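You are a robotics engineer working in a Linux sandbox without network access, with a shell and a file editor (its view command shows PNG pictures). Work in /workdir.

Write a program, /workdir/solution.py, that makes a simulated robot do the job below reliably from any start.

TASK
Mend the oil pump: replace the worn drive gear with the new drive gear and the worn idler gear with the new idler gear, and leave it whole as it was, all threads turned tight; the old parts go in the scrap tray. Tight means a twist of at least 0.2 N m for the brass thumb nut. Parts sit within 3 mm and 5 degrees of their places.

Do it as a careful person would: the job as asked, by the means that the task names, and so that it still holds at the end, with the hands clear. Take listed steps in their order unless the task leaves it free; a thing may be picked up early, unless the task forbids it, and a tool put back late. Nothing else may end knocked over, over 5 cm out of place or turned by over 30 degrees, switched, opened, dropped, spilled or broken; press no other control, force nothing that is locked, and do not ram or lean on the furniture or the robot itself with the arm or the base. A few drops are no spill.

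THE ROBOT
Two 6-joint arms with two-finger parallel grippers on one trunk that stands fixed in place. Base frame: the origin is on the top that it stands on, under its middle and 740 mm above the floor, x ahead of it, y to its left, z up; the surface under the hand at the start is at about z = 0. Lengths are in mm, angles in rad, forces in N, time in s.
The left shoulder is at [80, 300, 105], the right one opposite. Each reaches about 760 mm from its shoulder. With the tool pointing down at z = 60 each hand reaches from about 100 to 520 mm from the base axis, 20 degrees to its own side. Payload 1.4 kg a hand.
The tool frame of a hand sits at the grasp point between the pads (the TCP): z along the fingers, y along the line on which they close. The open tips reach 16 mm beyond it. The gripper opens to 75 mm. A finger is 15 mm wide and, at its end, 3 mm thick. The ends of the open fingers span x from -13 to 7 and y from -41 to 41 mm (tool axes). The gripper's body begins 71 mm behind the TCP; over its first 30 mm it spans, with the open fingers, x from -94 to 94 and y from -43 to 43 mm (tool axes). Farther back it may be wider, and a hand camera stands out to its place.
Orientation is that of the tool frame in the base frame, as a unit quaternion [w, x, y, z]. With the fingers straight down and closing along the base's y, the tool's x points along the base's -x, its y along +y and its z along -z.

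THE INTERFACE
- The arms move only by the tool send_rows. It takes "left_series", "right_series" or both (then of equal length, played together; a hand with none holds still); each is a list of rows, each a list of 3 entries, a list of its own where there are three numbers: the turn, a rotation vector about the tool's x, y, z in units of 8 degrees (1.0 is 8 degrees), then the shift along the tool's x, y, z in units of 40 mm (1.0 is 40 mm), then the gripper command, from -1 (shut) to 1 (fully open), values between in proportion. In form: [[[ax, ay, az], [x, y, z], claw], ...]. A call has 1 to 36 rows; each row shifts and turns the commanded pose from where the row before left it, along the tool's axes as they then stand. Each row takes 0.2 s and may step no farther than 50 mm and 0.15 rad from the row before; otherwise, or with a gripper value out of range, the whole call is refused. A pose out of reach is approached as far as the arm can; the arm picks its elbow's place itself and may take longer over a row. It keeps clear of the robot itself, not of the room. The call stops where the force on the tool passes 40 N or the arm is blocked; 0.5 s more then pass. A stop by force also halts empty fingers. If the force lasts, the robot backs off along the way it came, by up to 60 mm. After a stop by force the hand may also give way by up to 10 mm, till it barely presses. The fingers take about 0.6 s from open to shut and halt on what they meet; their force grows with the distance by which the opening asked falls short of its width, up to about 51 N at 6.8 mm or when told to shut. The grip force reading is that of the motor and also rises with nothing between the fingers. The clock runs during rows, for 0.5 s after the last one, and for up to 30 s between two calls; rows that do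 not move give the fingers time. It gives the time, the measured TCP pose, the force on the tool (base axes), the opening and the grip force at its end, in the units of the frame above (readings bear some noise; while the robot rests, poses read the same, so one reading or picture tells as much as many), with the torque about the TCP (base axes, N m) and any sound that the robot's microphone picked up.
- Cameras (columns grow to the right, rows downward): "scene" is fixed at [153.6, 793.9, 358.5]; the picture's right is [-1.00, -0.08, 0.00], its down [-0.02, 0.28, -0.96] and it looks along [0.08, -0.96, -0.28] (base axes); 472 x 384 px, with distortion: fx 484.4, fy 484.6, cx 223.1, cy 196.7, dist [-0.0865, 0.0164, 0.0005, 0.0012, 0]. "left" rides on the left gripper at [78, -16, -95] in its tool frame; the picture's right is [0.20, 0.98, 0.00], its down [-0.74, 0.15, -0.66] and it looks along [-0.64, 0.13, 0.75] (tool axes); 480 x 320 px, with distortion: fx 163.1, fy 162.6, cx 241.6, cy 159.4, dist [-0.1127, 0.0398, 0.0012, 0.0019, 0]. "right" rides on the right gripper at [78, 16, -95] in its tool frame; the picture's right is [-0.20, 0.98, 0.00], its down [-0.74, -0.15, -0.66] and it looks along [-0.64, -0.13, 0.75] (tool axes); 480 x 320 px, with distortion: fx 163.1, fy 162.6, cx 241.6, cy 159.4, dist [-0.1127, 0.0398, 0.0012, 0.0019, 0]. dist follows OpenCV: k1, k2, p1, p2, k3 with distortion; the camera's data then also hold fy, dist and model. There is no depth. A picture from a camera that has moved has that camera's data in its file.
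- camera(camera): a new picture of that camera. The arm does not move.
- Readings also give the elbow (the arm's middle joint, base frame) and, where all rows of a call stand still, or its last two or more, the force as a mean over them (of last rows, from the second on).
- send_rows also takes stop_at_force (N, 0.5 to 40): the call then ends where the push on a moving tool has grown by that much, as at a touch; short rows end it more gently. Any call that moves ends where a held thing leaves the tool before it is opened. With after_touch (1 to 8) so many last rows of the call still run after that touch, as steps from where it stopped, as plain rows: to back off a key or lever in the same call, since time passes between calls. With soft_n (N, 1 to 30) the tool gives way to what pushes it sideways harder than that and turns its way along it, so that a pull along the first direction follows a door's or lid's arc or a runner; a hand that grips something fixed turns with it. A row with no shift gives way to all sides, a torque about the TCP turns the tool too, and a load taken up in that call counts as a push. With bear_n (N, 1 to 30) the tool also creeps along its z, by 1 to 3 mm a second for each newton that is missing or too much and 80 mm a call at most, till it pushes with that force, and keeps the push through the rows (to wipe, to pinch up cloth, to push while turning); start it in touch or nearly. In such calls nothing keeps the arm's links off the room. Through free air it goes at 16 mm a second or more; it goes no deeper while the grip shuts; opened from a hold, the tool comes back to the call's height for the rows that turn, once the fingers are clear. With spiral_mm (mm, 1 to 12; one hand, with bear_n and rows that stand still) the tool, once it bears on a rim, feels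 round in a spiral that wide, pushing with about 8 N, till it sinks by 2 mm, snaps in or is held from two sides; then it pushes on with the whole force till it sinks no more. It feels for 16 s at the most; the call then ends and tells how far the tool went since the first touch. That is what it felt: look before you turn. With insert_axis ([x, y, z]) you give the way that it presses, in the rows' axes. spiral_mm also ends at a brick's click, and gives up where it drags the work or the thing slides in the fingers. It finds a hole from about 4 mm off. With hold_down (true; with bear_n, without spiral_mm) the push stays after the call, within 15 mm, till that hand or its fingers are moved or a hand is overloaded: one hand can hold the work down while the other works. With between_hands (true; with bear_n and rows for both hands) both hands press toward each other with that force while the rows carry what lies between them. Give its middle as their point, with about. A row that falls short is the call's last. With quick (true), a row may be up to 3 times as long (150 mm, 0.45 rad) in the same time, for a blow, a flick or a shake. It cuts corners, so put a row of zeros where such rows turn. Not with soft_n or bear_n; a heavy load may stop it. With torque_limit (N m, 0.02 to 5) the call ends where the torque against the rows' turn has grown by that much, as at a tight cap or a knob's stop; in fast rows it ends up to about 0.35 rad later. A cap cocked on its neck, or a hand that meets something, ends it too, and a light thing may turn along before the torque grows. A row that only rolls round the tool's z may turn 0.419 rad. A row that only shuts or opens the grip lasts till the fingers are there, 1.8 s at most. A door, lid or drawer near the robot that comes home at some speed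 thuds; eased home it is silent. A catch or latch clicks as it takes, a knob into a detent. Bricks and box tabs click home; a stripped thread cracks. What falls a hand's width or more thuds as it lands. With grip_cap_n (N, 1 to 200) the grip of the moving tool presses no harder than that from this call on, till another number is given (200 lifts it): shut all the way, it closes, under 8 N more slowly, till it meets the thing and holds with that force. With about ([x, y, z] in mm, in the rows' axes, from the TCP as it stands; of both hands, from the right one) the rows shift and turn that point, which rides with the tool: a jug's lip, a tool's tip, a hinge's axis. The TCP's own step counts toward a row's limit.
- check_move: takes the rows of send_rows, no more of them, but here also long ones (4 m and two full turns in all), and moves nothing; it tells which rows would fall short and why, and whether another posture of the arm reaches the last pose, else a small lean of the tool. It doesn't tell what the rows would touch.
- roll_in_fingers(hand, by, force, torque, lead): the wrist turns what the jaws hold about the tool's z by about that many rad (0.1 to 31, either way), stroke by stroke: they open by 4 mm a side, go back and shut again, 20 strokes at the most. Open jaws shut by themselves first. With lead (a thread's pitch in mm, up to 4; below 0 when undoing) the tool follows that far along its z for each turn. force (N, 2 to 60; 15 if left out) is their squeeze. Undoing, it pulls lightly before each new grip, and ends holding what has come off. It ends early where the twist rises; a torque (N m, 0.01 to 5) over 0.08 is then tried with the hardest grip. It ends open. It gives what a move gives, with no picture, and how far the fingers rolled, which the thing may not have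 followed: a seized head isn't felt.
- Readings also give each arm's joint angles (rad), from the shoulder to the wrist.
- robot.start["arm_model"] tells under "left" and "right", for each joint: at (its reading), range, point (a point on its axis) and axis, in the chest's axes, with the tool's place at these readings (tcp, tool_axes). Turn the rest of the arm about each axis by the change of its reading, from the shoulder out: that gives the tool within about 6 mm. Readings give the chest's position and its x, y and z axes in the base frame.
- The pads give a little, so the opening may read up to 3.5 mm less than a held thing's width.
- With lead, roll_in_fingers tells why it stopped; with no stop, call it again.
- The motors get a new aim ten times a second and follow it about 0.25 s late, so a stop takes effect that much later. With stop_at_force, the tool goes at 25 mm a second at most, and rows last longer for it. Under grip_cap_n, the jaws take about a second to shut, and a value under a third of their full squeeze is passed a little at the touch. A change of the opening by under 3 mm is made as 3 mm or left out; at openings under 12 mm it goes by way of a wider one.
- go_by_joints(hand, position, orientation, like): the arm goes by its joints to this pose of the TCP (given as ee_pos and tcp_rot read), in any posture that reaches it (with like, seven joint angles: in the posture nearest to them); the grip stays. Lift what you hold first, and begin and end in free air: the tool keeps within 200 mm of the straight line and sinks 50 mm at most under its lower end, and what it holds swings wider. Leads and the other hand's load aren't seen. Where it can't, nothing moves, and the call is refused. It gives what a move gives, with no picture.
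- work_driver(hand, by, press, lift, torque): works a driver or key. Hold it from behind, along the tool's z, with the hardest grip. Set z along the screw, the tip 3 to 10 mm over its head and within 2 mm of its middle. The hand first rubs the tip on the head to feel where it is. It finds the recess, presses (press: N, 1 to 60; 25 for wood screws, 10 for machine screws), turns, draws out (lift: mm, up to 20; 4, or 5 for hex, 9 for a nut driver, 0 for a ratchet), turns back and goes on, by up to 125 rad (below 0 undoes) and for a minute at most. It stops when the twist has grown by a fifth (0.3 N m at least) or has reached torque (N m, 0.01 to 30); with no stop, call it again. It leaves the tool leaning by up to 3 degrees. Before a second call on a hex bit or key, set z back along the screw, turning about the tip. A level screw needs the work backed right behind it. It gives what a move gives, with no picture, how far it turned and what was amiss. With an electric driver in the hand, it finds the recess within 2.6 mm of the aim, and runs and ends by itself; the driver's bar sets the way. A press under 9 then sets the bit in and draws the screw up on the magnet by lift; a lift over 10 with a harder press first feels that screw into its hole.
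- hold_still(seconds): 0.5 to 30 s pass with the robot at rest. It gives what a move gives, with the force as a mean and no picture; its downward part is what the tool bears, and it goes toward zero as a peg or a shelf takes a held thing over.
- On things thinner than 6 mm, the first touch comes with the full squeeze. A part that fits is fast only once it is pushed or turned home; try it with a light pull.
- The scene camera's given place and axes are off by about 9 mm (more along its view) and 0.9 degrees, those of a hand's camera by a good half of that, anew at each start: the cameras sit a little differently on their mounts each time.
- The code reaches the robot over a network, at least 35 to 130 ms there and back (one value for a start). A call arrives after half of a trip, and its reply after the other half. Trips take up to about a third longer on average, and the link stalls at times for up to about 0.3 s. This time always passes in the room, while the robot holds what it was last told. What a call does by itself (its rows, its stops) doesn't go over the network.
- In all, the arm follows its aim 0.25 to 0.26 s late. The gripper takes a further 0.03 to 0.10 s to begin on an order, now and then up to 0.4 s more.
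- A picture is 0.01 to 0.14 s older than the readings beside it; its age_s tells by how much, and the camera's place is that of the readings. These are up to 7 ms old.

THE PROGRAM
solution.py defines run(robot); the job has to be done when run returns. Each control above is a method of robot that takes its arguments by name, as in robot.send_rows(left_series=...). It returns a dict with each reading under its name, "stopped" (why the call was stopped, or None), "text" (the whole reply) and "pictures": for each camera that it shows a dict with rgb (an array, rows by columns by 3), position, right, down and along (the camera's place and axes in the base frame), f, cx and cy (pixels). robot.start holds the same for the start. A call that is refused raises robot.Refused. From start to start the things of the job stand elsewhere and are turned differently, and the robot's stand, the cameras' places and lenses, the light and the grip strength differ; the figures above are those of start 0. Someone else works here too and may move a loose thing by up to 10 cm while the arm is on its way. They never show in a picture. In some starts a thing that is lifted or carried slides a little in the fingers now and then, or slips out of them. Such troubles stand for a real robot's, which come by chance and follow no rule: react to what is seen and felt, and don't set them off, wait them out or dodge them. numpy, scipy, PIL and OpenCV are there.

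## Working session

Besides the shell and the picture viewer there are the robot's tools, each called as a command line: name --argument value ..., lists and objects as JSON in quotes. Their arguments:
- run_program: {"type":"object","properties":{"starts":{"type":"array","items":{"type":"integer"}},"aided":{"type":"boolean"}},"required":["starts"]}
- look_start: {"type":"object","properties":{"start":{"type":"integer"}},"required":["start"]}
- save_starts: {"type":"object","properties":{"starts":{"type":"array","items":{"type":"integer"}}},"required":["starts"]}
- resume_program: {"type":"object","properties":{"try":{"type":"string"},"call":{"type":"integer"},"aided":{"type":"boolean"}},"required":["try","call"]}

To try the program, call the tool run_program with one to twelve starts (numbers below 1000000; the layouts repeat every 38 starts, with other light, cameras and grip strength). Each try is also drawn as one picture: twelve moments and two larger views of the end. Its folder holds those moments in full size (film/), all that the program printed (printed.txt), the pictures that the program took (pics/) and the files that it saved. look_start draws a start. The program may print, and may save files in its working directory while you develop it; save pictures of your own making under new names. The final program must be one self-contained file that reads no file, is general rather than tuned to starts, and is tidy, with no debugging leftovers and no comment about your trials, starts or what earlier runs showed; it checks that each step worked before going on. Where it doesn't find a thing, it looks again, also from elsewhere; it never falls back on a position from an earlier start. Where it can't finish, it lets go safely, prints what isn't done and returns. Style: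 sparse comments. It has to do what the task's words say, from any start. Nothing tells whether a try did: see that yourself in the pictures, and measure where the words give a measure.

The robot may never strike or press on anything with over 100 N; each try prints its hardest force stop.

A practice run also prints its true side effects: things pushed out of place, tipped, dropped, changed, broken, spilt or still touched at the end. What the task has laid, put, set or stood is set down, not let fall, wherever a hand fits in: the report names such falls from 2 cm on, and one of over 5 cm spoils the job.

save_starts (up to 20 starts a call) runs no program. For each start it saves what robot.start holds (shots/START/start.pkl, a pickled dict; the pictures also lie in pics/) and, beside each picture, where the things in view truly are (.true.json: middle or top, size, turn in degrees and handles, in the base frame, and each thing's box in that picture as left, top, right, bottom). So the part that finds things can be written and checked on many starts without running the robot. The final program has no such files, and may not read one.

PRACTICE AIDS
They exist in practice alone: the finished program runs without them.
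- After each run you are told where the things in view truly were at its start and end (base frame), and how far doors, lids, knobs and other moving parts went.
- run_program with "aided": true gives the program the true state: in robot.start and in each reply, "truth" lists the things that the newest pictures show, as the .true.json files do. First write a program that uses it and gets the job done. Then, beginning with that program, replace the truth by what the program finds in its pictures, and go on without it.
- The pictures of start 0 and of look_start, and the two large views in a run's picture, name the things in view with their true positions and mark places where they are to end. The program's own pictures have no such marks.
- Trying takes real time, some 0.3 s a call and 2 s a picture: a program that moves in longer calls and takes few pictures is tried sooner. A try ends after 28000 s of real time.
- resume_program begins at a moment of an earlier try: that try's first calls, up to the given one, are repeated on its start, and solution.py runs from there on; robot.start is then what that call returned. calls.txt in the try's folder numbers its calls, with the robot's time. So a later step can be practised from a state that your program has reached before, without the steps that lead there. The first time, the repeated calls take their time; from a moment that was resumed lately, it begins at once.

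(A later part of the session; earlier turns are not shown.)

```bash
cd /workdir && cat src/a_geometry.py src/e_parts.py
```

```text
"""Mends the oil pump: nuts and cover off, worn gears to the scrap tray, new gears in, cover and nuts on.

The arms are soft and their readings coarse, so every precise step is steered by fitting the edges
of the parts' shapes to the hand cameras' pictures. Lengths are in mm, angles in rad.
"""
import itertools
import re
from collections import namedtuple
from contextlib import suppress
from functools import cached_property, lru_cache
from operator import itemgetter

import cv2
import numpy as np
from scipy.spatial.distance import cdist
from scipy.spatial.transform import Rotation

inv = np.linalg.inv
norm = np.linalg.norm
rad = np.radians
by_score = itemgetter(0)
UP = np.array([0.0, 0.0, 1.0])


class Trouble(Exception):
    """A step could not be done."""


class Missing(Trouble):
    """A thing is nowhere to be seen."""


# ---------------------------------------------------------------- poses

def rot(vector):
    return cv2.Rodrigues(np.asarray(vector, float))[0]


def rotvec(m):
    axis = np.array([m[2, 1] - m[1, 2], m[0, 2] - m[2, 0], m[1, 0] - m[0, 1]])
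    size, cosine = norm(axis), m[0, 0] + m[1, 1] + m[2, 2] - 1
    if cosine < -1.9:
        return Rotation.from_matrix(m).as_rotvec()
    return axis * np.arctan2(size, cosine) / max(size, 1e-12)


def frame(place=(0, 0, 0), axes=None):
    pose = np.eye(4)
    pose[:3, 3] = place
    if axes is not None:
        pose[:3, :3] = axes
    return pose


def spin(angle):
    return rot([0, 0, angle])


def upright(place, yaw=0.0):
    return frame(place, spin(yaw))


def yaw_of(pose):
    return np.arctan2(pose[1, 0] - pose[0, 1], pose[0, 0] + pose[1, 1])


def tilt_of(pose):
    return np.arccos(np.clip(pose[2, 2], -1, 1))


def wrap(angle, period=2 * np.pi):
    return (angle + period / 2) % period - period / 2


def apply(pose, points):
    return np.asarray(points, float) @ pose[:3, :3].T + pose[:3, 3]


def shifted(pose, by):
    return frame(by) @ pose


def nudged(pose, step):
    """The pose shifted by step[:3] and turned about its own origin by step[3:], both in outer axes."""
    return frame(pose[:3, 3] + step[:3], rot(step[3:]) @ pose[:3, :3])


def gap(start, end):
    """The step that nudges start onto end."""
    return np.r_[end[:3, 3] - start[:3, 3], rotvec(end[:3, :3] @ start[:3, :3].T)]


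def unit(vectors):
    return vectors / np.maximum(norm(vectors, axis=-1, keepdims=True), 1e-9)


def cross_matrix(v):
    return np.array([[0, -v[2], v[1]], [v[2], 0, -v[0]], [-v[1], v[0], 0]])


def beads(start, end, first, last):
    """Balls (centre, radius) along a line, their radius going from first to last."""
    count = int(norm(np.subtract(end, start)) / (0.35 * (first + last))) + 2
    return np.linspace([*start, first], [*end, last], count)


def carried(pose, balls):
    return np.c_[apply(pose, balls[:, :3]), balls[:, 3]]


def grid(*axes):
    return np.stack(np.meshgrid(*axes, indexing="ij"), -1).astype(float)


# ---------------------------------------------------------------- the pump's parts

STUDS = (62.0, -62.0)
BORES = {"drive": 16.0, "idler": -16.0}
LENGTHS = {"drive": 68.0, "idler": 49.0}
GEAR_SEAT, DECK, NUT_SEAT, STUD_TOP = 35.0, 69.0, 87.2, 97.0
STUB, GEAR_FACE, TOOTH, PITCH = 10.0, 33.7, np.pi / 5, 1.25
BODY = hull(*(disc(27, 0, y) for y in BORES.values()), *(disc(12, 0, y) for y in STUDS))
BOLTS = [(x, y) for x in (-38.55, 38.55) for y in (-83.35, 83.35)]


def pocket_rim(y):
    edges = rim(disc(19.15, 0, y), DECK, DARK_IN, 1.5)
    return edges[edges.points[:, 1] / y > 0.03]


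def teeth():
    flank = np.array([[12.05, 2.5], [15.5, 2.0], [18.8, 0.75]])
    tooth = np.vstack([flank * [1, -1], flank[::-1]])
    outline = np.vstack([tooth @ spin(k * TOOTH)[:2, :2].T for k in range(10)])
    return Shape([(outline, STUB, GEAR_FACE, ANY)], spacing=1.2)


def shaft(length):
    return Shape([(disc(5.5), 0, STUB, ANY), (disc(5.5), GEAR_FACE, length - 0.7, ANY)], spacing=1.2)


PLATE = Shape([(box(-49.5, 49.5, -94.05, 94.05), 1.3, 7.9, YELLOW_IN)]
              + [(disc(5.5, *at), 8, 13, None) for at in BOLTS],
              [rim(box(-47.6, -37.05, -35.3, 35.3), 8.1, YELLOW_OUT)]
              + [rim(disc(7.47, *at), 9.15, YELLOW_OUT, 1.5) for at in BOLTS], spacing=2.5)
HOUSING = Shape([(BODY, 8, DECK, None), (box(-50, 0, -10, 10), 20, 44, None), (box(0, 80, -6, 6), 15, 44, None),
                 (disc(24, 75), 10, 16, None)] + [(disc(4, 0, y), DECK, STUD_TOP, None) for y in STUDS],
                [rim(BODY, DECK)] + [pocket_rim(y) for y in BORES.values()],
                [(disc(19.2, 0, y), GEAR_SEAT + STUB) for y in BORES.values()])
PUMP = [(PLATE, np.eye(4)), (HOUSING, np.eye(4))]
COVER = [(Shape([(BODY, 0, 10.2, ANY)] + [(disc(12.4, 0, y), 10.2, 18.2, ANY) for y in BORES.values()]
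                + [(disc(10.5, 0, y), 10.2, 18.2, ANY) for y in STUDS],
                [rim(disc(7.1, 0, BORES["idler"]), 18.5, YELLOW_IN, 1), rim(disc(6.1, 0, BORES["drive"]), 18.2, ANY, 1)]
                + [rim(disc(4.45, 0, y), z, ANY, 1) for y in STUDS for z in (-0.1, 18.2)]
                + [rim(disc(5.8, 0, y), -0.1, DARK_IN, 1) for y in BORES.values()], spacing=2.0), np.eye(4))]
PLUG = disc(4, 0, BORES["idler"])[::6]
NUT = [(Shape([(disc(13.55), 6.45, 16, BRASS)], [rim(disc(4), z, DARK_IN, 1) for z in (-0.1, 16)], spacing=1.2),
        np.eye(4)), (Shape([(disc(8), 0, 6.45, ANY)], spacing=1.2), np.eye(4))]
GEARS = {kind: [(teeth(), np.eye(4)), (shaft(length), np.eye(4))] for kind, length in LENGTHS.items()}


def placed(parts, pose):
    return [(shape, pose @ inner) for shape, inner in parts]


CLOSED = PUMP + placed(COVER, frame([0, 0, DECK]))
CLOSED += [part for y in STUDS for part in placed(NUT, frame([0, y, NUT_SEAT]))]
TRAY = [(Shape([(box(-75, 75, -65, 65), 0, 30, RED_IN)], holes=[(box(-70, 70, -60, 60), 4)], spacing=3.0), np.eye(4))]
LEAFLET_SLOPE = 137 / 270
WHOLE_LEAFLET, LEAFLET = (  # the second leaves out the front foot, which is hard to make out
    [(Shape([(np.array([[x, 0], [205, 0], [150, 270], [137, 270], [x, x / LEAFLET_SLOPE]]), -220, 220, None)]),
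      frame(axes=rot([np.pi / 2, 0, 0])))] for x in (1, 22))
POLE = [(Shape([(disc(54, -2), 0, 45, None), (disc(42, -2), 45, 80, None), (disc(30, -15), 80, 130, None),
                (disc(25, -40), 130, 250, None)]), np.eye(4))]
STAND = np.vstack([beads([-20, 0, 100], [-150, 0, 520], 42, 42)]
                  + [beads([60, side * 210, 0], [60, side * 390, 0], 52, 52) for side in (1, -1)])
PINCH = np.array([-1.0, 0.0, 7.0])

# height: over the foot, where the pads' point PINCH is put; short, along: the fingers stop short of it, or beside it
Hold = namedtuple("Hold", "height width opening short along", defaults=(0.0, 0.0))
BY_RIM, BY_SIDES, BY_BOSS = Hold(12.5, 27.0, 43.0), Hold(11.5, 54.0, OPEN), Hold(19.0, 24.8, 41.0, 0.0, BORES["idler"])
BY_SHAFT, BY_TEETH, BY_FACES = Hold(45.7, 11.0, 27.0), Hold(22.0, 37.0, 53.0), Hold(22.0, 23.7, 40.0, 15.5)

# rise: by so much the grip is shallower; roll, skew: about the axis of a thing that lies on its side, and across it
Grasp = namedtuple("Grasp", "arm turn lean hold rise roll skew", defaults=(0.0, 0.0, 0.0))

# like: the least likeness at which it counts as seen; tilts: those at which it is looked for, first and then;
# stages: tilts at which it is set down on its way to upright; perches: where it can stand in the pump (y, z)
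Kind = namedtuple("Kind", "parts holds weight like tilts stages perches")
ANY_TILT = range(15, 166, 15)
GEAR_TILTS = (0,), (*ANY_TILT, 180)
IN_POCKETS = list(itertools.product(BORES.values(), (GEAR_SEAT, DECK - STUB)))
ON_STUD = list(itertools.product(STUDS, (NUT_SEAT, 92, STUD_TOP)))
ON_STUDS = [(0, z) for z in (DECK, 78, 88, STUD_TOP)]
KINDS = {"nut": Kind(NUT, [BY_RIM], 0.6, 0.48, ((0, 180), ANY_TILT), (0, 22, 95, 105, 180), ON_STUD),
         "cover": Kind(COVER, [BY_SIDES], 2.0, 0.3, ((0,), (20, 40, 180), (140, 160)), (0, 74, 180), ON_STUDS),
         "drive": Kind(GEARS["drive"], [BY_SHAFT, BY_TEETH], 1.7, 0.19, GEAR_TILTS, (0, 88, 120), IN_POCKETS),
         "idler": Kind(GEARS["idler"], [BY_SHAFT, BY_TEETH], 1.6, 0.19, GEAR_TILTS, (0, 88, 120), IN_POCKETS),
         "tray": Kind(TRAY, [], 0.0, 0.45, (), (), [])}


class Thing:
    """A loose thing. Its pose is that of its foot and rides on an anchor (pump, tray or arm), if it has one."""

    def __init__(self, name, kind, hue, seat=None):
        self.name, self.kind, self.hue, self.seat = name, kind, hue, seat
        vars(self).update(KINDS[kind]._asdict())
        self.cloud = np.vstack([shape.cloud for shape, _ in self.parts])
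        self.dots = np.c_[self.cloud, np.zeros(len(self.cloud))]
        self.middle = np.array([0, 0, 22.0 if kind in GEARS else 10.0])
        self.phases = [upright([0, 0, 0], k * TOOTH / 3) for k in ((0, 1, -1) if kind in GEARS else [0])]
        self.anchor, self.local, self.lost = None, np.eye(4), True
        self.hold = None
        self.misses, self.failed, self.signs = [], [], np.zeros((2, 2))

    @property
    def pose(self):
        return self.local if self.anchor is None else self.anchor.pose @ self.local

    @property
    def place(self):
        return apply(self.pose, self.middle)

    @property
    def top(self):
        return apply(self.pose, self.cloud)[:, 2].max()

    @property
    def shapes(self):
        return placed(self.parts, self.pose)

    @property
    def tilted(self):
        return self.pose[2, 2] < 0.95

    @property
    def spacing(self):
        """The middles of two such things can't be closer than this."""
        return 0.63 * self.holds[-1].width

    def set(self, pose, anchor=None):
        self.anchor, self.lost = anchor, False
        self.local = pose if anchor is None else inv(anchor.pose) @ pose

    def lose(self):
        self.set(self.pose)
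        self.lost = True

    def overturned(self, pose):
        """The pose that looks much the same: the cover end for end, a gear or nut with its shaft the other way."""
        if self.kind == "cover":
            return pose @ upright([0, 0, 0], np.pi)
        body = self.parts[0][0]
        return pose @ frame((body.low[2] + body.high[2]) * UP, rot([np.pi, 0, 0]))

    def floor(self, pose):
        return apply(pose, self.cloud)[:, 2].min()

    def resting(self, place, axes):
        """The pose with these axes in which the middle is over a place and the lowest point level with it."""
        return frame([*(place[:2] - axes[:2] @ self.middle), place[2] - self.floor(frame(axes=axes))], axes)

    def lies(self, pose):
        return abs(pose[2, 2]) < 0.95 and self.kind != "cover"

    def turns(self, pose):
        return (0.0, np.pi) if self.lies(pose) or self.kind == "cover" else np.arange(16) * np.pi / 8

    def manners(self, hold, leeway):
        """The holds, rises, rolls and skews with which it may be taken where it is."""
        body, slants = self.parts[0][0], [(0, 0)]
        if self.lies(self.pose):
            slants += [(roll, 0) for roll in (0.35, -0.35, 0.7, -0.7)]
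            slants += [(0, skew) for skew in (0.4, -0.4, 0.8, -0.8) if leeway and hold is self.holds[-1]]
        play = (hold.opening - hold.width) * max(1 - leeway / 26, 0.45)
        for (roll, skew), rise in itertools.product(slants, (0, 4, 7) if self.tilted else [0]):
            width = hold.width * np.cos(skew) + (body.high - body.low)[2] * abs(np.sin(skew))
            yield Hold(hold.height, width, width + play), rise, roll, skew
        if hold is BY_TEETH and abs(self.pose[2, 2]) < 0.3:
            yield BY_FACES, 0, 0, np.pi / 2
        if hold is BY_SIDES and leeway:
            yield BY_BOSS, 0, 0, 0

    def tool(self, grasp, pose=None, back=0.0):
        """The tool's pose for a grasp, or drawn back from it. If the thing lies, turn and lean count to its foot."""
        pose, (_, turn, lean, hold, rise, roll, skew) = self.pose if pose is None else pose, grasp
        if self.kind == "cover" and pose[2, 2] < 0:  # off its middle, so that an end can swing past the palm
            tool = pose @ frame(5 * UP, DOWN @ spin(turn + np.pi / 2)) @ pointing([-8 * np.sign(lean), 0, 0], 0, lean)
        elif self.kind == "cover":
            tool = pose @ pointing([0, hold.along, hold.height], turn + np.pi / 2, lean)
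        elif self.lies(pose):
            heading = turn + skew + np.arctan2(*-pose[1::-1, 2])
            tool = pointing(apply(pose, hold.height * UP), heading, lean * np.cos(turn))
        else:
            tool = pointing(apply(pose, hold.height * UP), turn, lean)
        tool = nudged(tool, np.r_[0, 0, 0, roll * pose[:3, 2]]) @ frame(-PINCH - hold.short * UP)
        rise += max(self.floor(pose) + 2.5 - apply(tool, Finger.TIP)[:, 2].min(), 0)
        up = unit(UP - tool[2, 1] * tool[:3, 1])
        return shifted(tool, rise * up + back * unit(up - tool[:3, 2]))

    def laying(self, pose, held):
        """The tool's way by which a cover that is held on end swings down in the fingers, and its pose at the last."""
        if self.kind != "cover" or abs(pose[2, 2]) > 0.5:
            return [], pose
        cloud, tool, way = apply(pose, self.cloud), pose @ inv(held), []
        end, axis = cloud[cloud[:, 2].argmin()], unit(np.cross(pose[:3, 2], UP))
        for share in np.linspace(0.2, 1, 5):
            swing = frame(end, rot(axis * share * (tilt_of(pose) - 0.12))) @ frame(-end)
            way.append(frame(apply(swing @ tool, PINCH), rot(-0.7 * share ** 2 * axis) @ tool[:3, :3]) @ frame(-PINCH))
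        return way, swing @ pose

    def setback(self, grasp, pose):
        """The added cost of a grasp like one that has failed; endless once two have."""
        tool = self.tool(grasp, pose)
        count = sum(arm is grasp.arm and norm(gap(tool, failed) / np.repeat([80, 0.4], 3)) < 1
                    for arm, failed in self.failed)
        return 4 * count if count < 2 else np.inf
```

```bash
cd /workdir && cat src/f_search.py src/h_finding.py
```

```text
# ---------------------------------------------------------------- finding things on the bench

CELL = 4.0
BENCH = grid(np.arange(-80, 620, CELL), np.arange(-600, 601, CELL), [0])[:, :, 0]


def from_above(shots, z, measure, screens=()):
    """A measure of each shot over the bench's cells at a height; NaN where the shot doesn't show the cell."""
    layers, points = [], BENCH + np.multiply.outer(z, UP)
    for shot in shots:
        pixels = shot.project(points)
        shown = shot.shows(pixels, 5) & (shot.read(pixels, shot.free) > 0.9) & (norm(BENCH - shot.eye, axis=2) < 560)
        for screen in screens:
            shown[shown] = ~hidden(points[shown], shot.eye, *screen)
        layers.append(np.where(shown, shot.read(pixels, measure(shot).astype(np.float32)), np.nan))
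    return np.array(layers)


def apart(place):
    return norm((BENCH - place)[..., :2], axis=2)


def peaks(score, count, distance):
    """The highest cells, some distance apart."""
    score, found = score.copy(), []
    for _ in range(count):
        cell = np.unravel_index(score.argmax(), score.shape)
        found.append(cell)
        score[apart(BENCH[cell]) < distance] = score.min()
    return found


def matches(share, pattern, yaws):
    """Poses at which a pattern (a function of x and y in its own frame) fits a map of the bench, best first."""
    steps, scores = np.arange(-280, 281, CELL), []
    for yaw in yaws:
        kernel = pattern(*np.moveaxis(grid(steps, steps) @ spin(yaw)[:2, :2], 2, 0))
        scores.append(cv2.filter2D(share, -1, kernel / (kernel > 0).sum(), borderType=cv2.BORDER_CONSTANT))
    best, turn = np.max(scores, 0), np.argmax(scores, 0)
    return [upright(BENCH[cell], yaws[turn[cell]]) for cell in peaks(best, 3, 60) if best[cell] > 0.08]


def slabs(shots, z, colour, length, width):
    """Likely poses of a coloured rectangle."""

    def pattern(x, y):
        outside = np.maximum(np.abs(x) - length / 2, np.abs(y) - width / 2)
        return (outside < 0) - 0.7 * (np.abs(outside - 16) < 12)

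    layers = from_above(shots, z, colour)
    return matches(np.nansum(layers, 0) / (np.isfinite(layers).sum(0) + 1), pattern, rad(np.arange(-90, 90, 6)))


def tint(shot, channel, least):
    """Where a shot is that much more yellow (1) or red (2) than its middling colour."""
    values = shot.maps[..., channel]
    return ((values - np.median(values) - least) / 0.15 + 0.5).clip(0, 1)


def yellow(shot):
    return tint(shot, 1, 0.5) * (1 - tint(shot, 2, 0.75))


def red(shot):
    return tint(shot, 2, 0.8)


def rusty(shot):
    return tint(shot, 2, 0.17) * (1 - tint(shot, 1, 0.75)) * (1 - red(shot))


def grey(shot):
    return 1 - colour(shot)


def texture(shot):
    light = shot.maps[..., 0]
    detail = np.abs(cv2.GaussianBlur(light, (0, 0), 0.8) - cv2.GaussianBlur(light, (0, 0), 2.0))
    detail = cv2.GaussianBlur(detail, (0, 0), 3.0)
    return ((detail - np.percentile(detail, 20)) / 0.04).clip(0, 1)


def colour(shot):
    tints = cv2.GaussianBlur(shot.maps[..., 1:], (0, 0), 1.0)
    return (norm(tints - np.median(tints, (0, 1)), axis=2) / 0.4 - 0.3).clip(0, 1)


def in_all(*sources):
    """The least that any shot shows of a measure at each cell, so that what only hides the cell drops out."""
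    return np.fmin.reduce(from_above(*sources))


def silhouette(shapes, size, project):
    mask = np.zeros(size, np.uint8)
    for shape, pose in shapes:
        for side, *ends in shape.solids:
            pixels = project(apply(pose, np.vstack([side.points + z * UP for z in ends])))
            pixels = pixels[pixels[:, 0] > -999]
            if len(pixels):
                cv2.fillConvexPoly(mask, hull(pixels).round().astype(np.int32), 1)
    return mask > 0


def footprint(shapes, margin=0.0):
    """The bench's cells under shapes."""
    under = silhouette(shapes, BENCH.shape[:2], lambda points: (points - BENCH[0, 0])[:, 1::-1] / CELL)
    return room_round(under) <= margin


def room_round(taken):
    return CELL * cv2.distanceTransform((~taken).astype(np.uint8), cv2.DIST_L2, 5).clip(0, 1000)


def blobs(share, radius):
    steps = np.arange(-30, 31) * CELL
    kernel = norm(grid(steps, steps), axis=2) <= radius
    return cv2.filter2D(np.nan_to_num(share), -1, kernel / kernel.sum())


def find_leaflet(shots):
    """The pose of the middle of the leaflet's front foot, x pointing behind it."""

    def pattern(x, y):
        outside = np.maximum(-x, np.abs(y) - 212)
        return ((outside < 0) - 2.0 * (outside > 0) * (outside < 36)) * (x < 90)

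    share = np.nan_to_num(3 * in_all(shots, 0, texture)).clip(0, 1) * (BENCH[..., 0] > 130)
    return matches(share, pattern, rad(np.arange(-45, 46, 3)))[:1]


def survey_pump(arms, shots):
    """Finds the pump in the shots and learns the arms' errors from it."""

    def attempt(pose):
        survey = Survey(arms, pose)
        survey.publish()
        size = [len(view_of(shot.refresh(), CLOSED)[1](pose)) / norm(shot.eye - pose[:3, 3]) for shot in shots]
        return survey, sum(max(survey.sight(shots[i], CLOSED) - 0.45, 0) for i in np.argsort(size)[::-1])

    for pose in slabs(shots, 8, yellow, 99, 188):
        tries = [attempt(pose @ upright([0, 0, 0], turn)) for turn in (0, np.pi)]
        survey, score = max(tries, key=lambda pair: pair[1])
        if score > 0.4:
            survey.publish()
            for shot in shots:
                shot.refresh()
            return survey
    return None


def fit_resting(pose, view, doubt):
    """Fits a thing that rests on something level, its place known to about doubt."""
    tipped, turn = abs(pose[2, 2]) < 0.997, min(1.5 * doubt, 5)
    spread = spread_of([doubt, doubt, min(doubt, 3)], [0.5 + 1.5 * tipped, 0.5 + 1.5 * tipped, turn])
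    spread[3:, 3:] += tipped * np.outer(pose[:3, 2], pose[:3, 2]) * rad(turn) ** 2
    if doubt > 3:
        pose = slide(pose, view, 2.5 * doubt)
    return fit_edges(pose, [view], spread, (3, 2.5, 2, 1.5, 1.5))


def attitudes(thing, tilts):
    """Axes that a thing may have at these tilts, some degrees apart."""
    spins = {"nut": [0.0], "cover": rad(np.arange(0, 360, 12))}.get(thing.kind, np.arange(3) * TOOTH / 3)
    for tilt in rad(tilts):
        count = max(round((16 if thing.kind == "cover" else 26) * np.sin(tilt)), 1)
        for yaw, own in itertools.product(np.arange(count) * 2 * np.pi / count, spins):
            yield spin(yaw) @ rot([0, tilt, 0]) @ spin(own)


def heat(picture, edges, span):
    """The likeness of edges for each shift by up to span pixels, spread a little to allow for the camera's error."""
    if len(edges) < 10:
        return np.zeros((1, 1), np.float32)
    pixels, normals = edges.in_picture(picture)
    corner = pixels.round().min(0)
    columns, rows = (pixels.round() - corner).astype(int).T
    pattern = np.zeros((rows.max() + 1, columns.max() + 1, 2), np.float32)
    pattern[rows, columns] = doubled(normals) / max(len(edges), 40)
    patch = cv2.warpAffine(picture.grain, np.c_[np.eye(2), span - corner], np.add(pattern.shape[1::-1], 2 * span))
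    result = cv2.matchTemplate(patch, pattern, cv2.TM_CCORR)
    for loss in (0.0, 0.01, 0.01, 0.02, 0.02, 0.02, 0.02, 0.02):
        result = np.maximum(result, cv2.dilate(result, None) - loss)
    return result


def fit_in_all(pose, views):
    """Fits one attitude to several views, each of which may show the place a little differently. A pose for each."""
    poses = [slide(pose, view, 8) for view in views]
    for turn, reaches in ((6, (3, 2.5)), (4, (2.5, 2)), (2, (2, 1.5)), (0.1, (1.5,))):
        spread = spread_of(2.5, turn)
        fits = [fit_edges(pose, [view], spread, reaches) for pose, view in zip(poses, views)]
        weights = [inv(inv(fit.information + inv(spread))[3:, 3:]) for fit in fits]
        mean = np.linalg.solve(sum(weights), sum(w @ gap(poses[0], fit.pose)[3:] for w, fit in zip(weights, fits)))
        poses = [frame(fit.pose[:3, 3], rot(mean) @ poses[0][:3, :3]) for fit in fits]
    return poses


def joint_likeness(poses, views):
    split = norm(np.ptp([pose[:2, 3] for pose in poses], axis=0))
    return np.mean(list(map(likeness, poses, views))) - 0.01 * max(split - 14, 0)


def recognise(thing, place, shots, others, tilts, rivals):
    """The poses, one for each shot, at which a thing resting near a place, clear of rivals, explains the shots best."""
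    parts, depth = placed(thing.parts, frame(-thing.middle)), 28 if place[2] > 20 else 4
    steps = np.arange(-44, 45, 2) if thing.kind == "cover" else np.arange(-26, 27, 2)
    offsets = grid(steps, steps, np.arange(-depth, depth + 1, 4)).reshape(-1, 3)
    shifts = [shot.project(place + 15 * UP + offsets) - shot.project(place + 15 * UP) for shot in shots]
    odds = -0.004 * norm(offsets[:, :2], axis=1)
    odds -= sum(norm((place + offsets - at)[:, :2], axis=1) < thing.spacing for at in rivals)
    tries = []
    for axes in attitudes(thing, tilts):
        pose = thing.resting(place, axes) @ frame(thing.middle)
        score = odds + sum(shot.read(shift + 45, heat(shot, view_of(shot, parts)[1](pose).moved(pose), 45))
                           for shot, shift in zip(shots, shifts))
        tries.append((score.max(), shifted(pose, offsets[score.argmax()])))
    views = [view_of(shot, parts, others) for shot in shots]
    fits = [fit_in_all(guess, views) for _, guess in sorted(tries, key=lambda pair: -pair[0])[:8]]
    return [pose @ frame(-thing.middle) for pose in max(fits, key=lambda poses: joint_likeness(poses, views))]


SHAFT_SIGN = {"drive": 0.5, "idler": 0.2}  # as much as the shaft of a lying gear shows in three shots


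def end_signs(thing, pose, shot, others):
    """How much a shot speaks for each kind alike (rows), as it is or overturned (columns)."""
    signs = np.zeros((2, 2))
    for j, at in enumerate((pose, thing.overturned(pose))):
        if thing.kind == "cover":
            pixels = shot.project(apply(at, np.c_[PLUG, np.full(len(PLUG), 18.5 * (at[2, 2] > 0))]))
            signs[:, j] = (shot.read(pixels, yellow(shot)) * shot.shows(pixels)).mean()
        if thing.kind == "nut":
            view = view_of(shot, NUT, others)
            at = fit_edges(at, [view], spread_of(2.5, 2), (3, 2, 1.5, 1.5)).pose
            signs[:, j] = likeness(at, view) * (1 - 0.1 * at[2, 2])  # brass on brass shows poorly
        for i, parts in enumerate(GEARS.values() if thing.kind in GEARS else ()):
            edges = view_of(shot, parts[1:], others + placed(parts[:1], pose))[1](at).moved(at)
            if len(edges):
                signs[i, j] = (agreement(shot, *edges.in_picture(shot)) - 0.25).sum() / 100
    return signs


def speak_against(signs, margin):
    return signs[:, 1].max() > signs[:, 0].max() + margin


def stands_out(thing, pose, shot, others):
    """How much more detail a shot shows on a thing than round it."""
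    own, known = (silhouette(shapes, shot.size[::-1], shot.project) for shapes in (placed(thing.parts, pose), others))
    away = (room_round(own) / CELL - 2) * norm(shot.eye - pose[:3, 3]) / shot.focal[0]
    ring, detail = (away > 1.5) & (away < 10) & ~known, texture(shot)
    return detail[own].mean() - detail[ring].mean() if own.any() and ring.any() else 0.0


def judge(thing, poses, shots, others):
    """How sure it is that the shots show a thing at these poses: (likeness to spare, thing, pose, end signs)."""
    signs = sum(end_signs(thing, pose, shot, others) for pose, shot in zip(poses, shots))
    if speak_against(signs, 0.1):
        poses, signs = list(map(thing.overturned, poses)), signs[:, ::-1]
    own = signs[int(thing.kind == "idler"), 0]
    doubt = min(signs.max() - own, 0.1)
    if abs(poses[0][2, 2]) < 0.99 and thing.kind in GEARS:
        relief = np.mean([stands_out(thing, pose, shot, others) for pose, shot in zip(poses, shots)])
        doubt += 0.1 + 0.12 * np.clip(1 - own / SHAFT_SIGN[thing.kind], 0, 1) - np.clip(relief - 0.48, -0.03, 0.12)
    elif abs(poses[0][2, 2]) < 0.99:
        doubt += 0.05 if thing.kind == "nut" else 0.1
    if thing.kind == "cover":  # the plug shows only when it is the right way up
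        doubt += 0.2 * abs((poses[0][2, 2] > 0) - own / len(shots))
    core = np.c_[disc(9)[::4], np.full(12, thing.middle[2])]
    hue = np.mean([shot.read(shot.project(apply(pose, core)), thing.hue(shot)) for pose, shot in zip(poses, shots)])
    doubt += 0.5 * max(0.7 - hue, 0)
    like = joint_likeness(poses, [view_of(shot, thing.parts, others) for shot in shots])
    return like - thing.like - 0.02 - doubt, thing, poses[-1], signs


# ---------------------------------------------------------------- keeping track of things

SURE = 0.08


class Finding(Workplace):
    """Corrects what is known by looking, and searches for what is lost."""

    def sight_pump(self, shot, *but):
        """Corrects an arm's readings by a shot of the pump."""
        fitted = [thing for thing in self.things if thing.anchor is self.survey and thing.kind not in GEARS
                  and thing not in but]
        parts = PUMP + [shape for thing in fitted for shape in placed(thing.parts, thing.local)]
        shot.support = self.survey.seek(shot, parts, self.shapes("pump", *fitted))
        return shot

    def sight(self, arm, thing, doubt):
        """Corrects a thing's pose by a look at it."""
        shot = arm.look()
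        if thing.anchor is self.survey or self.on_pump(thing):
            self.sight_pump(shot)
        if thing.anchor is self.survey:
            return
        view = view_of(shot, thing.parts, self.shapes(thing))
        if len(view[1](thing.pose)) < 40:
            return
        best = -np.inf, None
        for phase in thing.phases:
            if best[0] < thing.like + 0.15:
                pose = fit_resting(thing.pose @ phase, view, doubt).pose
                best = max(best, (likeness(pose, view), pose), key=by_score)
        if best[0] < thing.like or self.mistaken(thing, best[1]):
            self.miss(thing, f"the {thing.name} is not where it was")
        thing.set(best[1], thing.anchor)
        self.check_way_up(thing, shot)

    def check_way_up(self, thing, shot):
        thing.signs += end_signs(thing, thing.pose, shot, self.shapes(thing))
        if speak_against(thing.signs, 0.25):
            thing.set(thing.overturned(thing.pose), thing.anchor)
            thing.signs = thing.signs[:, ::-1]
            raise Trouble(f"the {thing.name} is the other way round")

    def sight_held(self, shot):
        """Corrects a held thing's pose in the fingers."""
        thing = self.held_by(shot.arm)
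        self.must(shot.arm, True)
        view, axes = view_of(shot, thing.parts, self.shapes(thing)), np.kron(np.eye(2), shot.tool[:3, :3])
        spread = axes @ spread_of([1.2, 0.5, 0.8], [0.5, 1.2, 1.5]) @ axes.T
        pose = fit_edges(thing.pose, [view], spread, (3, 2, 1.5, 1.5)).pose
        best = likeness(pose, view), pose
        if best[0] < thing.like + 0.3:
            for tip, phase in itertools.product((0, -0.15, 0.15), thing.phases):
                guess = slide(nudged(thing.pose @ phase, axes @ [0, 0, 0, 0, tip, 0]), view, 8)
                pose = fit_edges(guess, [view], axes @ spread_of([2, 0.7, 3], [1, 5, 3]) @ axes.T).pose
                best = max(best, (likeness(pose, view) - 0.08, pose), key=by_score)
        if best[0] > thing.like:
            thing.set(best[1], shot.arm)
        if thing.kind == "nut":
            self.check_way_up(thing, shot)

    def miss(self, thing, why):
        thing.lose()
        raise Trouble(why)

    def find(self, *wanted):
        """Looks for lost things: round where the first was last seen, if anywhere, then all over the bench."""
        last, finds = wanted[0].place * [1, 1, 0] if wanted[0].pose[:3, 3].any() else None, []
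        for aside, least in ((0.0, 0.0), (0.4, -0.025), (-0.4, -0.05), (0.2, -0.07)):
            if last is not None and self.was_over_pump(wanted[0]):
                self.search_pump(wanted[0], last)
            if last is not None and wanted[0].lost:
                finds += self.search(wanted, self.look_at(last, 4, 150, aside), last)
            if any(thing.lost for thing in wanted):
                finds += self.search(wanted, self.look_round(aside), last)
            self.accept(finds, least)
            if not any(thing.lost for thing in wanted):
                return
        raise Missing("cannot find the " + " or the ".join(thing.name for thing in wanted if thing.lost))

    def was_over_pump(self, thing):
        return norm((thing.place - self.survey.pose[:3, 3])[:2]) < 130 and thing.place[2] > 45

    def alike(self, thing):
        """The other things, not lost, that look much the same."""
        return [other for other in self.things if other.hue is thing.hue and other is not thing and not other.lost
                and (other.kind in GEARS) == (thing.kind in GEARS)]

    def taken(self, thing):
        """The bench's cells at which there is no need to look for a thing."""
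        taken = self.known([shape for shape in self.shapes(self.tray) if shape[0] is not PLATE])
        return taken & ~(self.deck() & self.was_over_pump(thing)) | footprint(
            [shape for other in self.alike(thing) for shape in other.shapes if other.anchor is not self.survey])

    def promise(self, thing, shots):
        """A map of the bench that is high where the shots show something like a thing."""
        radius, weight = {"nut": (12, 1), "cover": (40, 2)}.get(thing.kind, (14, 1))
        z, housing = self.levels() + thing.middle[2], placed(PUMP[1:], self.survey.pose)
        hue = 1 - in_all(shots, z, colour, housing) if thing.hue is grey else in_all(shots, z, thing.hue, housing)
        share = in_all(shots, z, texture, housing) * hue * ~self.taken(thing)
        return weight * (blobs(share, radius) - 0.7 * blobs(share, 2.8 * radius))

    def search(self, wanted, shots, last=None):
        """Takes a close look at each place where the shots show something like a wanted thing. Returns the finds."""
        sought = next(thing for thing in wanted if thing.lost)
        if sought is self.tray:
            self.search_tray(shots)
        if sought is self.tray or len(shots) < 2:
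            return []
        score = self.promise(sought, shots)
        score *= (np.min([arm.reach(BENCH) for arm in self.arms], 0) < 540) & (BENCH[..., 0] > -45)
        rank, finds = score * (1 - 0.5 * footprint(self.fixtures, 28)), []
        if last is not None:
            rank *= (1 - 0.6 * self.busy * ~self.deck()) / (1 + (apart(last) / 150) ** 2)
        for place in sought.misses:
            rank *= np.where(apart(place) < 20, 0.4, 1)
        for cell in peaks(rank, 7, 40):
            missing = [thing for thing in wanted if thing.lost]
            if missing and score[cell] > 0.1 and not self.taken(missing[0])[cell]:
                sought.misses.append(BENCH[cell])
                finds += self.identify(missing, BENCH[cell] + self.levels()[cell] * UP)
                self.accept(finds, SURE)
        self.accept(finds, 0.0)
        return finds

    def identify(self, wanted, place):
        """What a close look at a place may show: (likeness to spare, thing, pose, end signs)."""
        thing, shots, others, finds = wanted[0], self.look_at(place, 3), self.shapes(), []
        if len(shots) < 2:
            return finds
        for shot in shots if norm((place - self.survey.pose[:3, 3])[:2]) < 110 else ():
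            self.sight_pump(shot)
        score = self.promise(thing, shots) * (apart(place) < 35)
        cell, = peaks(score, 1, 0)
        rivals = [other.place for other in self.alike(thing) if other.anchor is not self.survey]
        for tilts in thing.tilts if score[cell] > 0.05 else ():
            poses = recognise(thing, BENCH[cell] + self.levels()[cell] * UP, shots, others, tilts, rivals)
            finds += [judge(each, poses, shots, others) for each in wanted]
            if max(row[0] for row in finds) > thing.like / 2:
                break
        return finds

    def accept(self, finds, least):
        for spare, thing, pose, signs in sorted(finds, key=lambda row: -row[0]):
            in_metal = clearance(carried(pose, thing.dots), placed(PUMP[1:], self.survey.pose)) < -7
            if spare > least and thing.lost and not self.mistaken(thing, pose) and not in_metal:
                inside = not self.tray.lost and (
                    np.abs(apply(inv(self.tray.pose) @ pose, thing.middle) - 15 * UP) < (62, 52, 25)).all()
                thing.set(pose, self.tray if inside else None)
                thing.signs, thing.misses = signs, thing.misses[:-1]

    def search_tray(self, shots):
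        for pose in slabs(shots, 15, red, 150, 130)[:1] if shots else ():
            self.tray.set(pose)
            for shot in self.look_at(pose[:3, 3], 1, 135):
                view = view_of(shot, TRAY, self.shapes(self.tray))
                fits = [fit_resting(pose @ upright([0, 0, 0], turn), view, 10) for turn in (0, np.pi / 2)]
                self.tray.set(max(fits, key=lambda fit: fit.support).pose)

    def search_pump(self, thing, near):
        """Looks whether a thing has come to rest in a pocket or on a stud."""
        middle = (near + self.survey.pose[:3, 3]) / 2 + DECK * UP
        views = [view_of(self.sight_pump(shot), thing.parts, self.shapes()) for shot in self.look_at(middle, 2, 150)]
        best = thing.like + 0.1, None
        for (y, z), phase in itertools.product(thing.perches, thing.phases):
            guess = self.survey.pose @ frame([0, y, z]) @ phase
            pose = fit_edges(guess, views, spread_of([0.7, 0.7, 4], [2, 2, 6])).pose
            if views and not self.mistaken(thing, pose):
                best = max(best, (np.mean([likeness(pose, view) for view in views]), pose), key=by_score)
        if best[1] is not None:
            thing.set(best[1], self.survey)

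    def mistaken(self, thing, pose):
        """Whether a known thing that looks much the same is at that pose."""
        place = apply(pose, thing.middle)
        return any(norm((other.place - place) * [1, 1, 0.8]) < thing.spacing for other in self.alike(thing))
```

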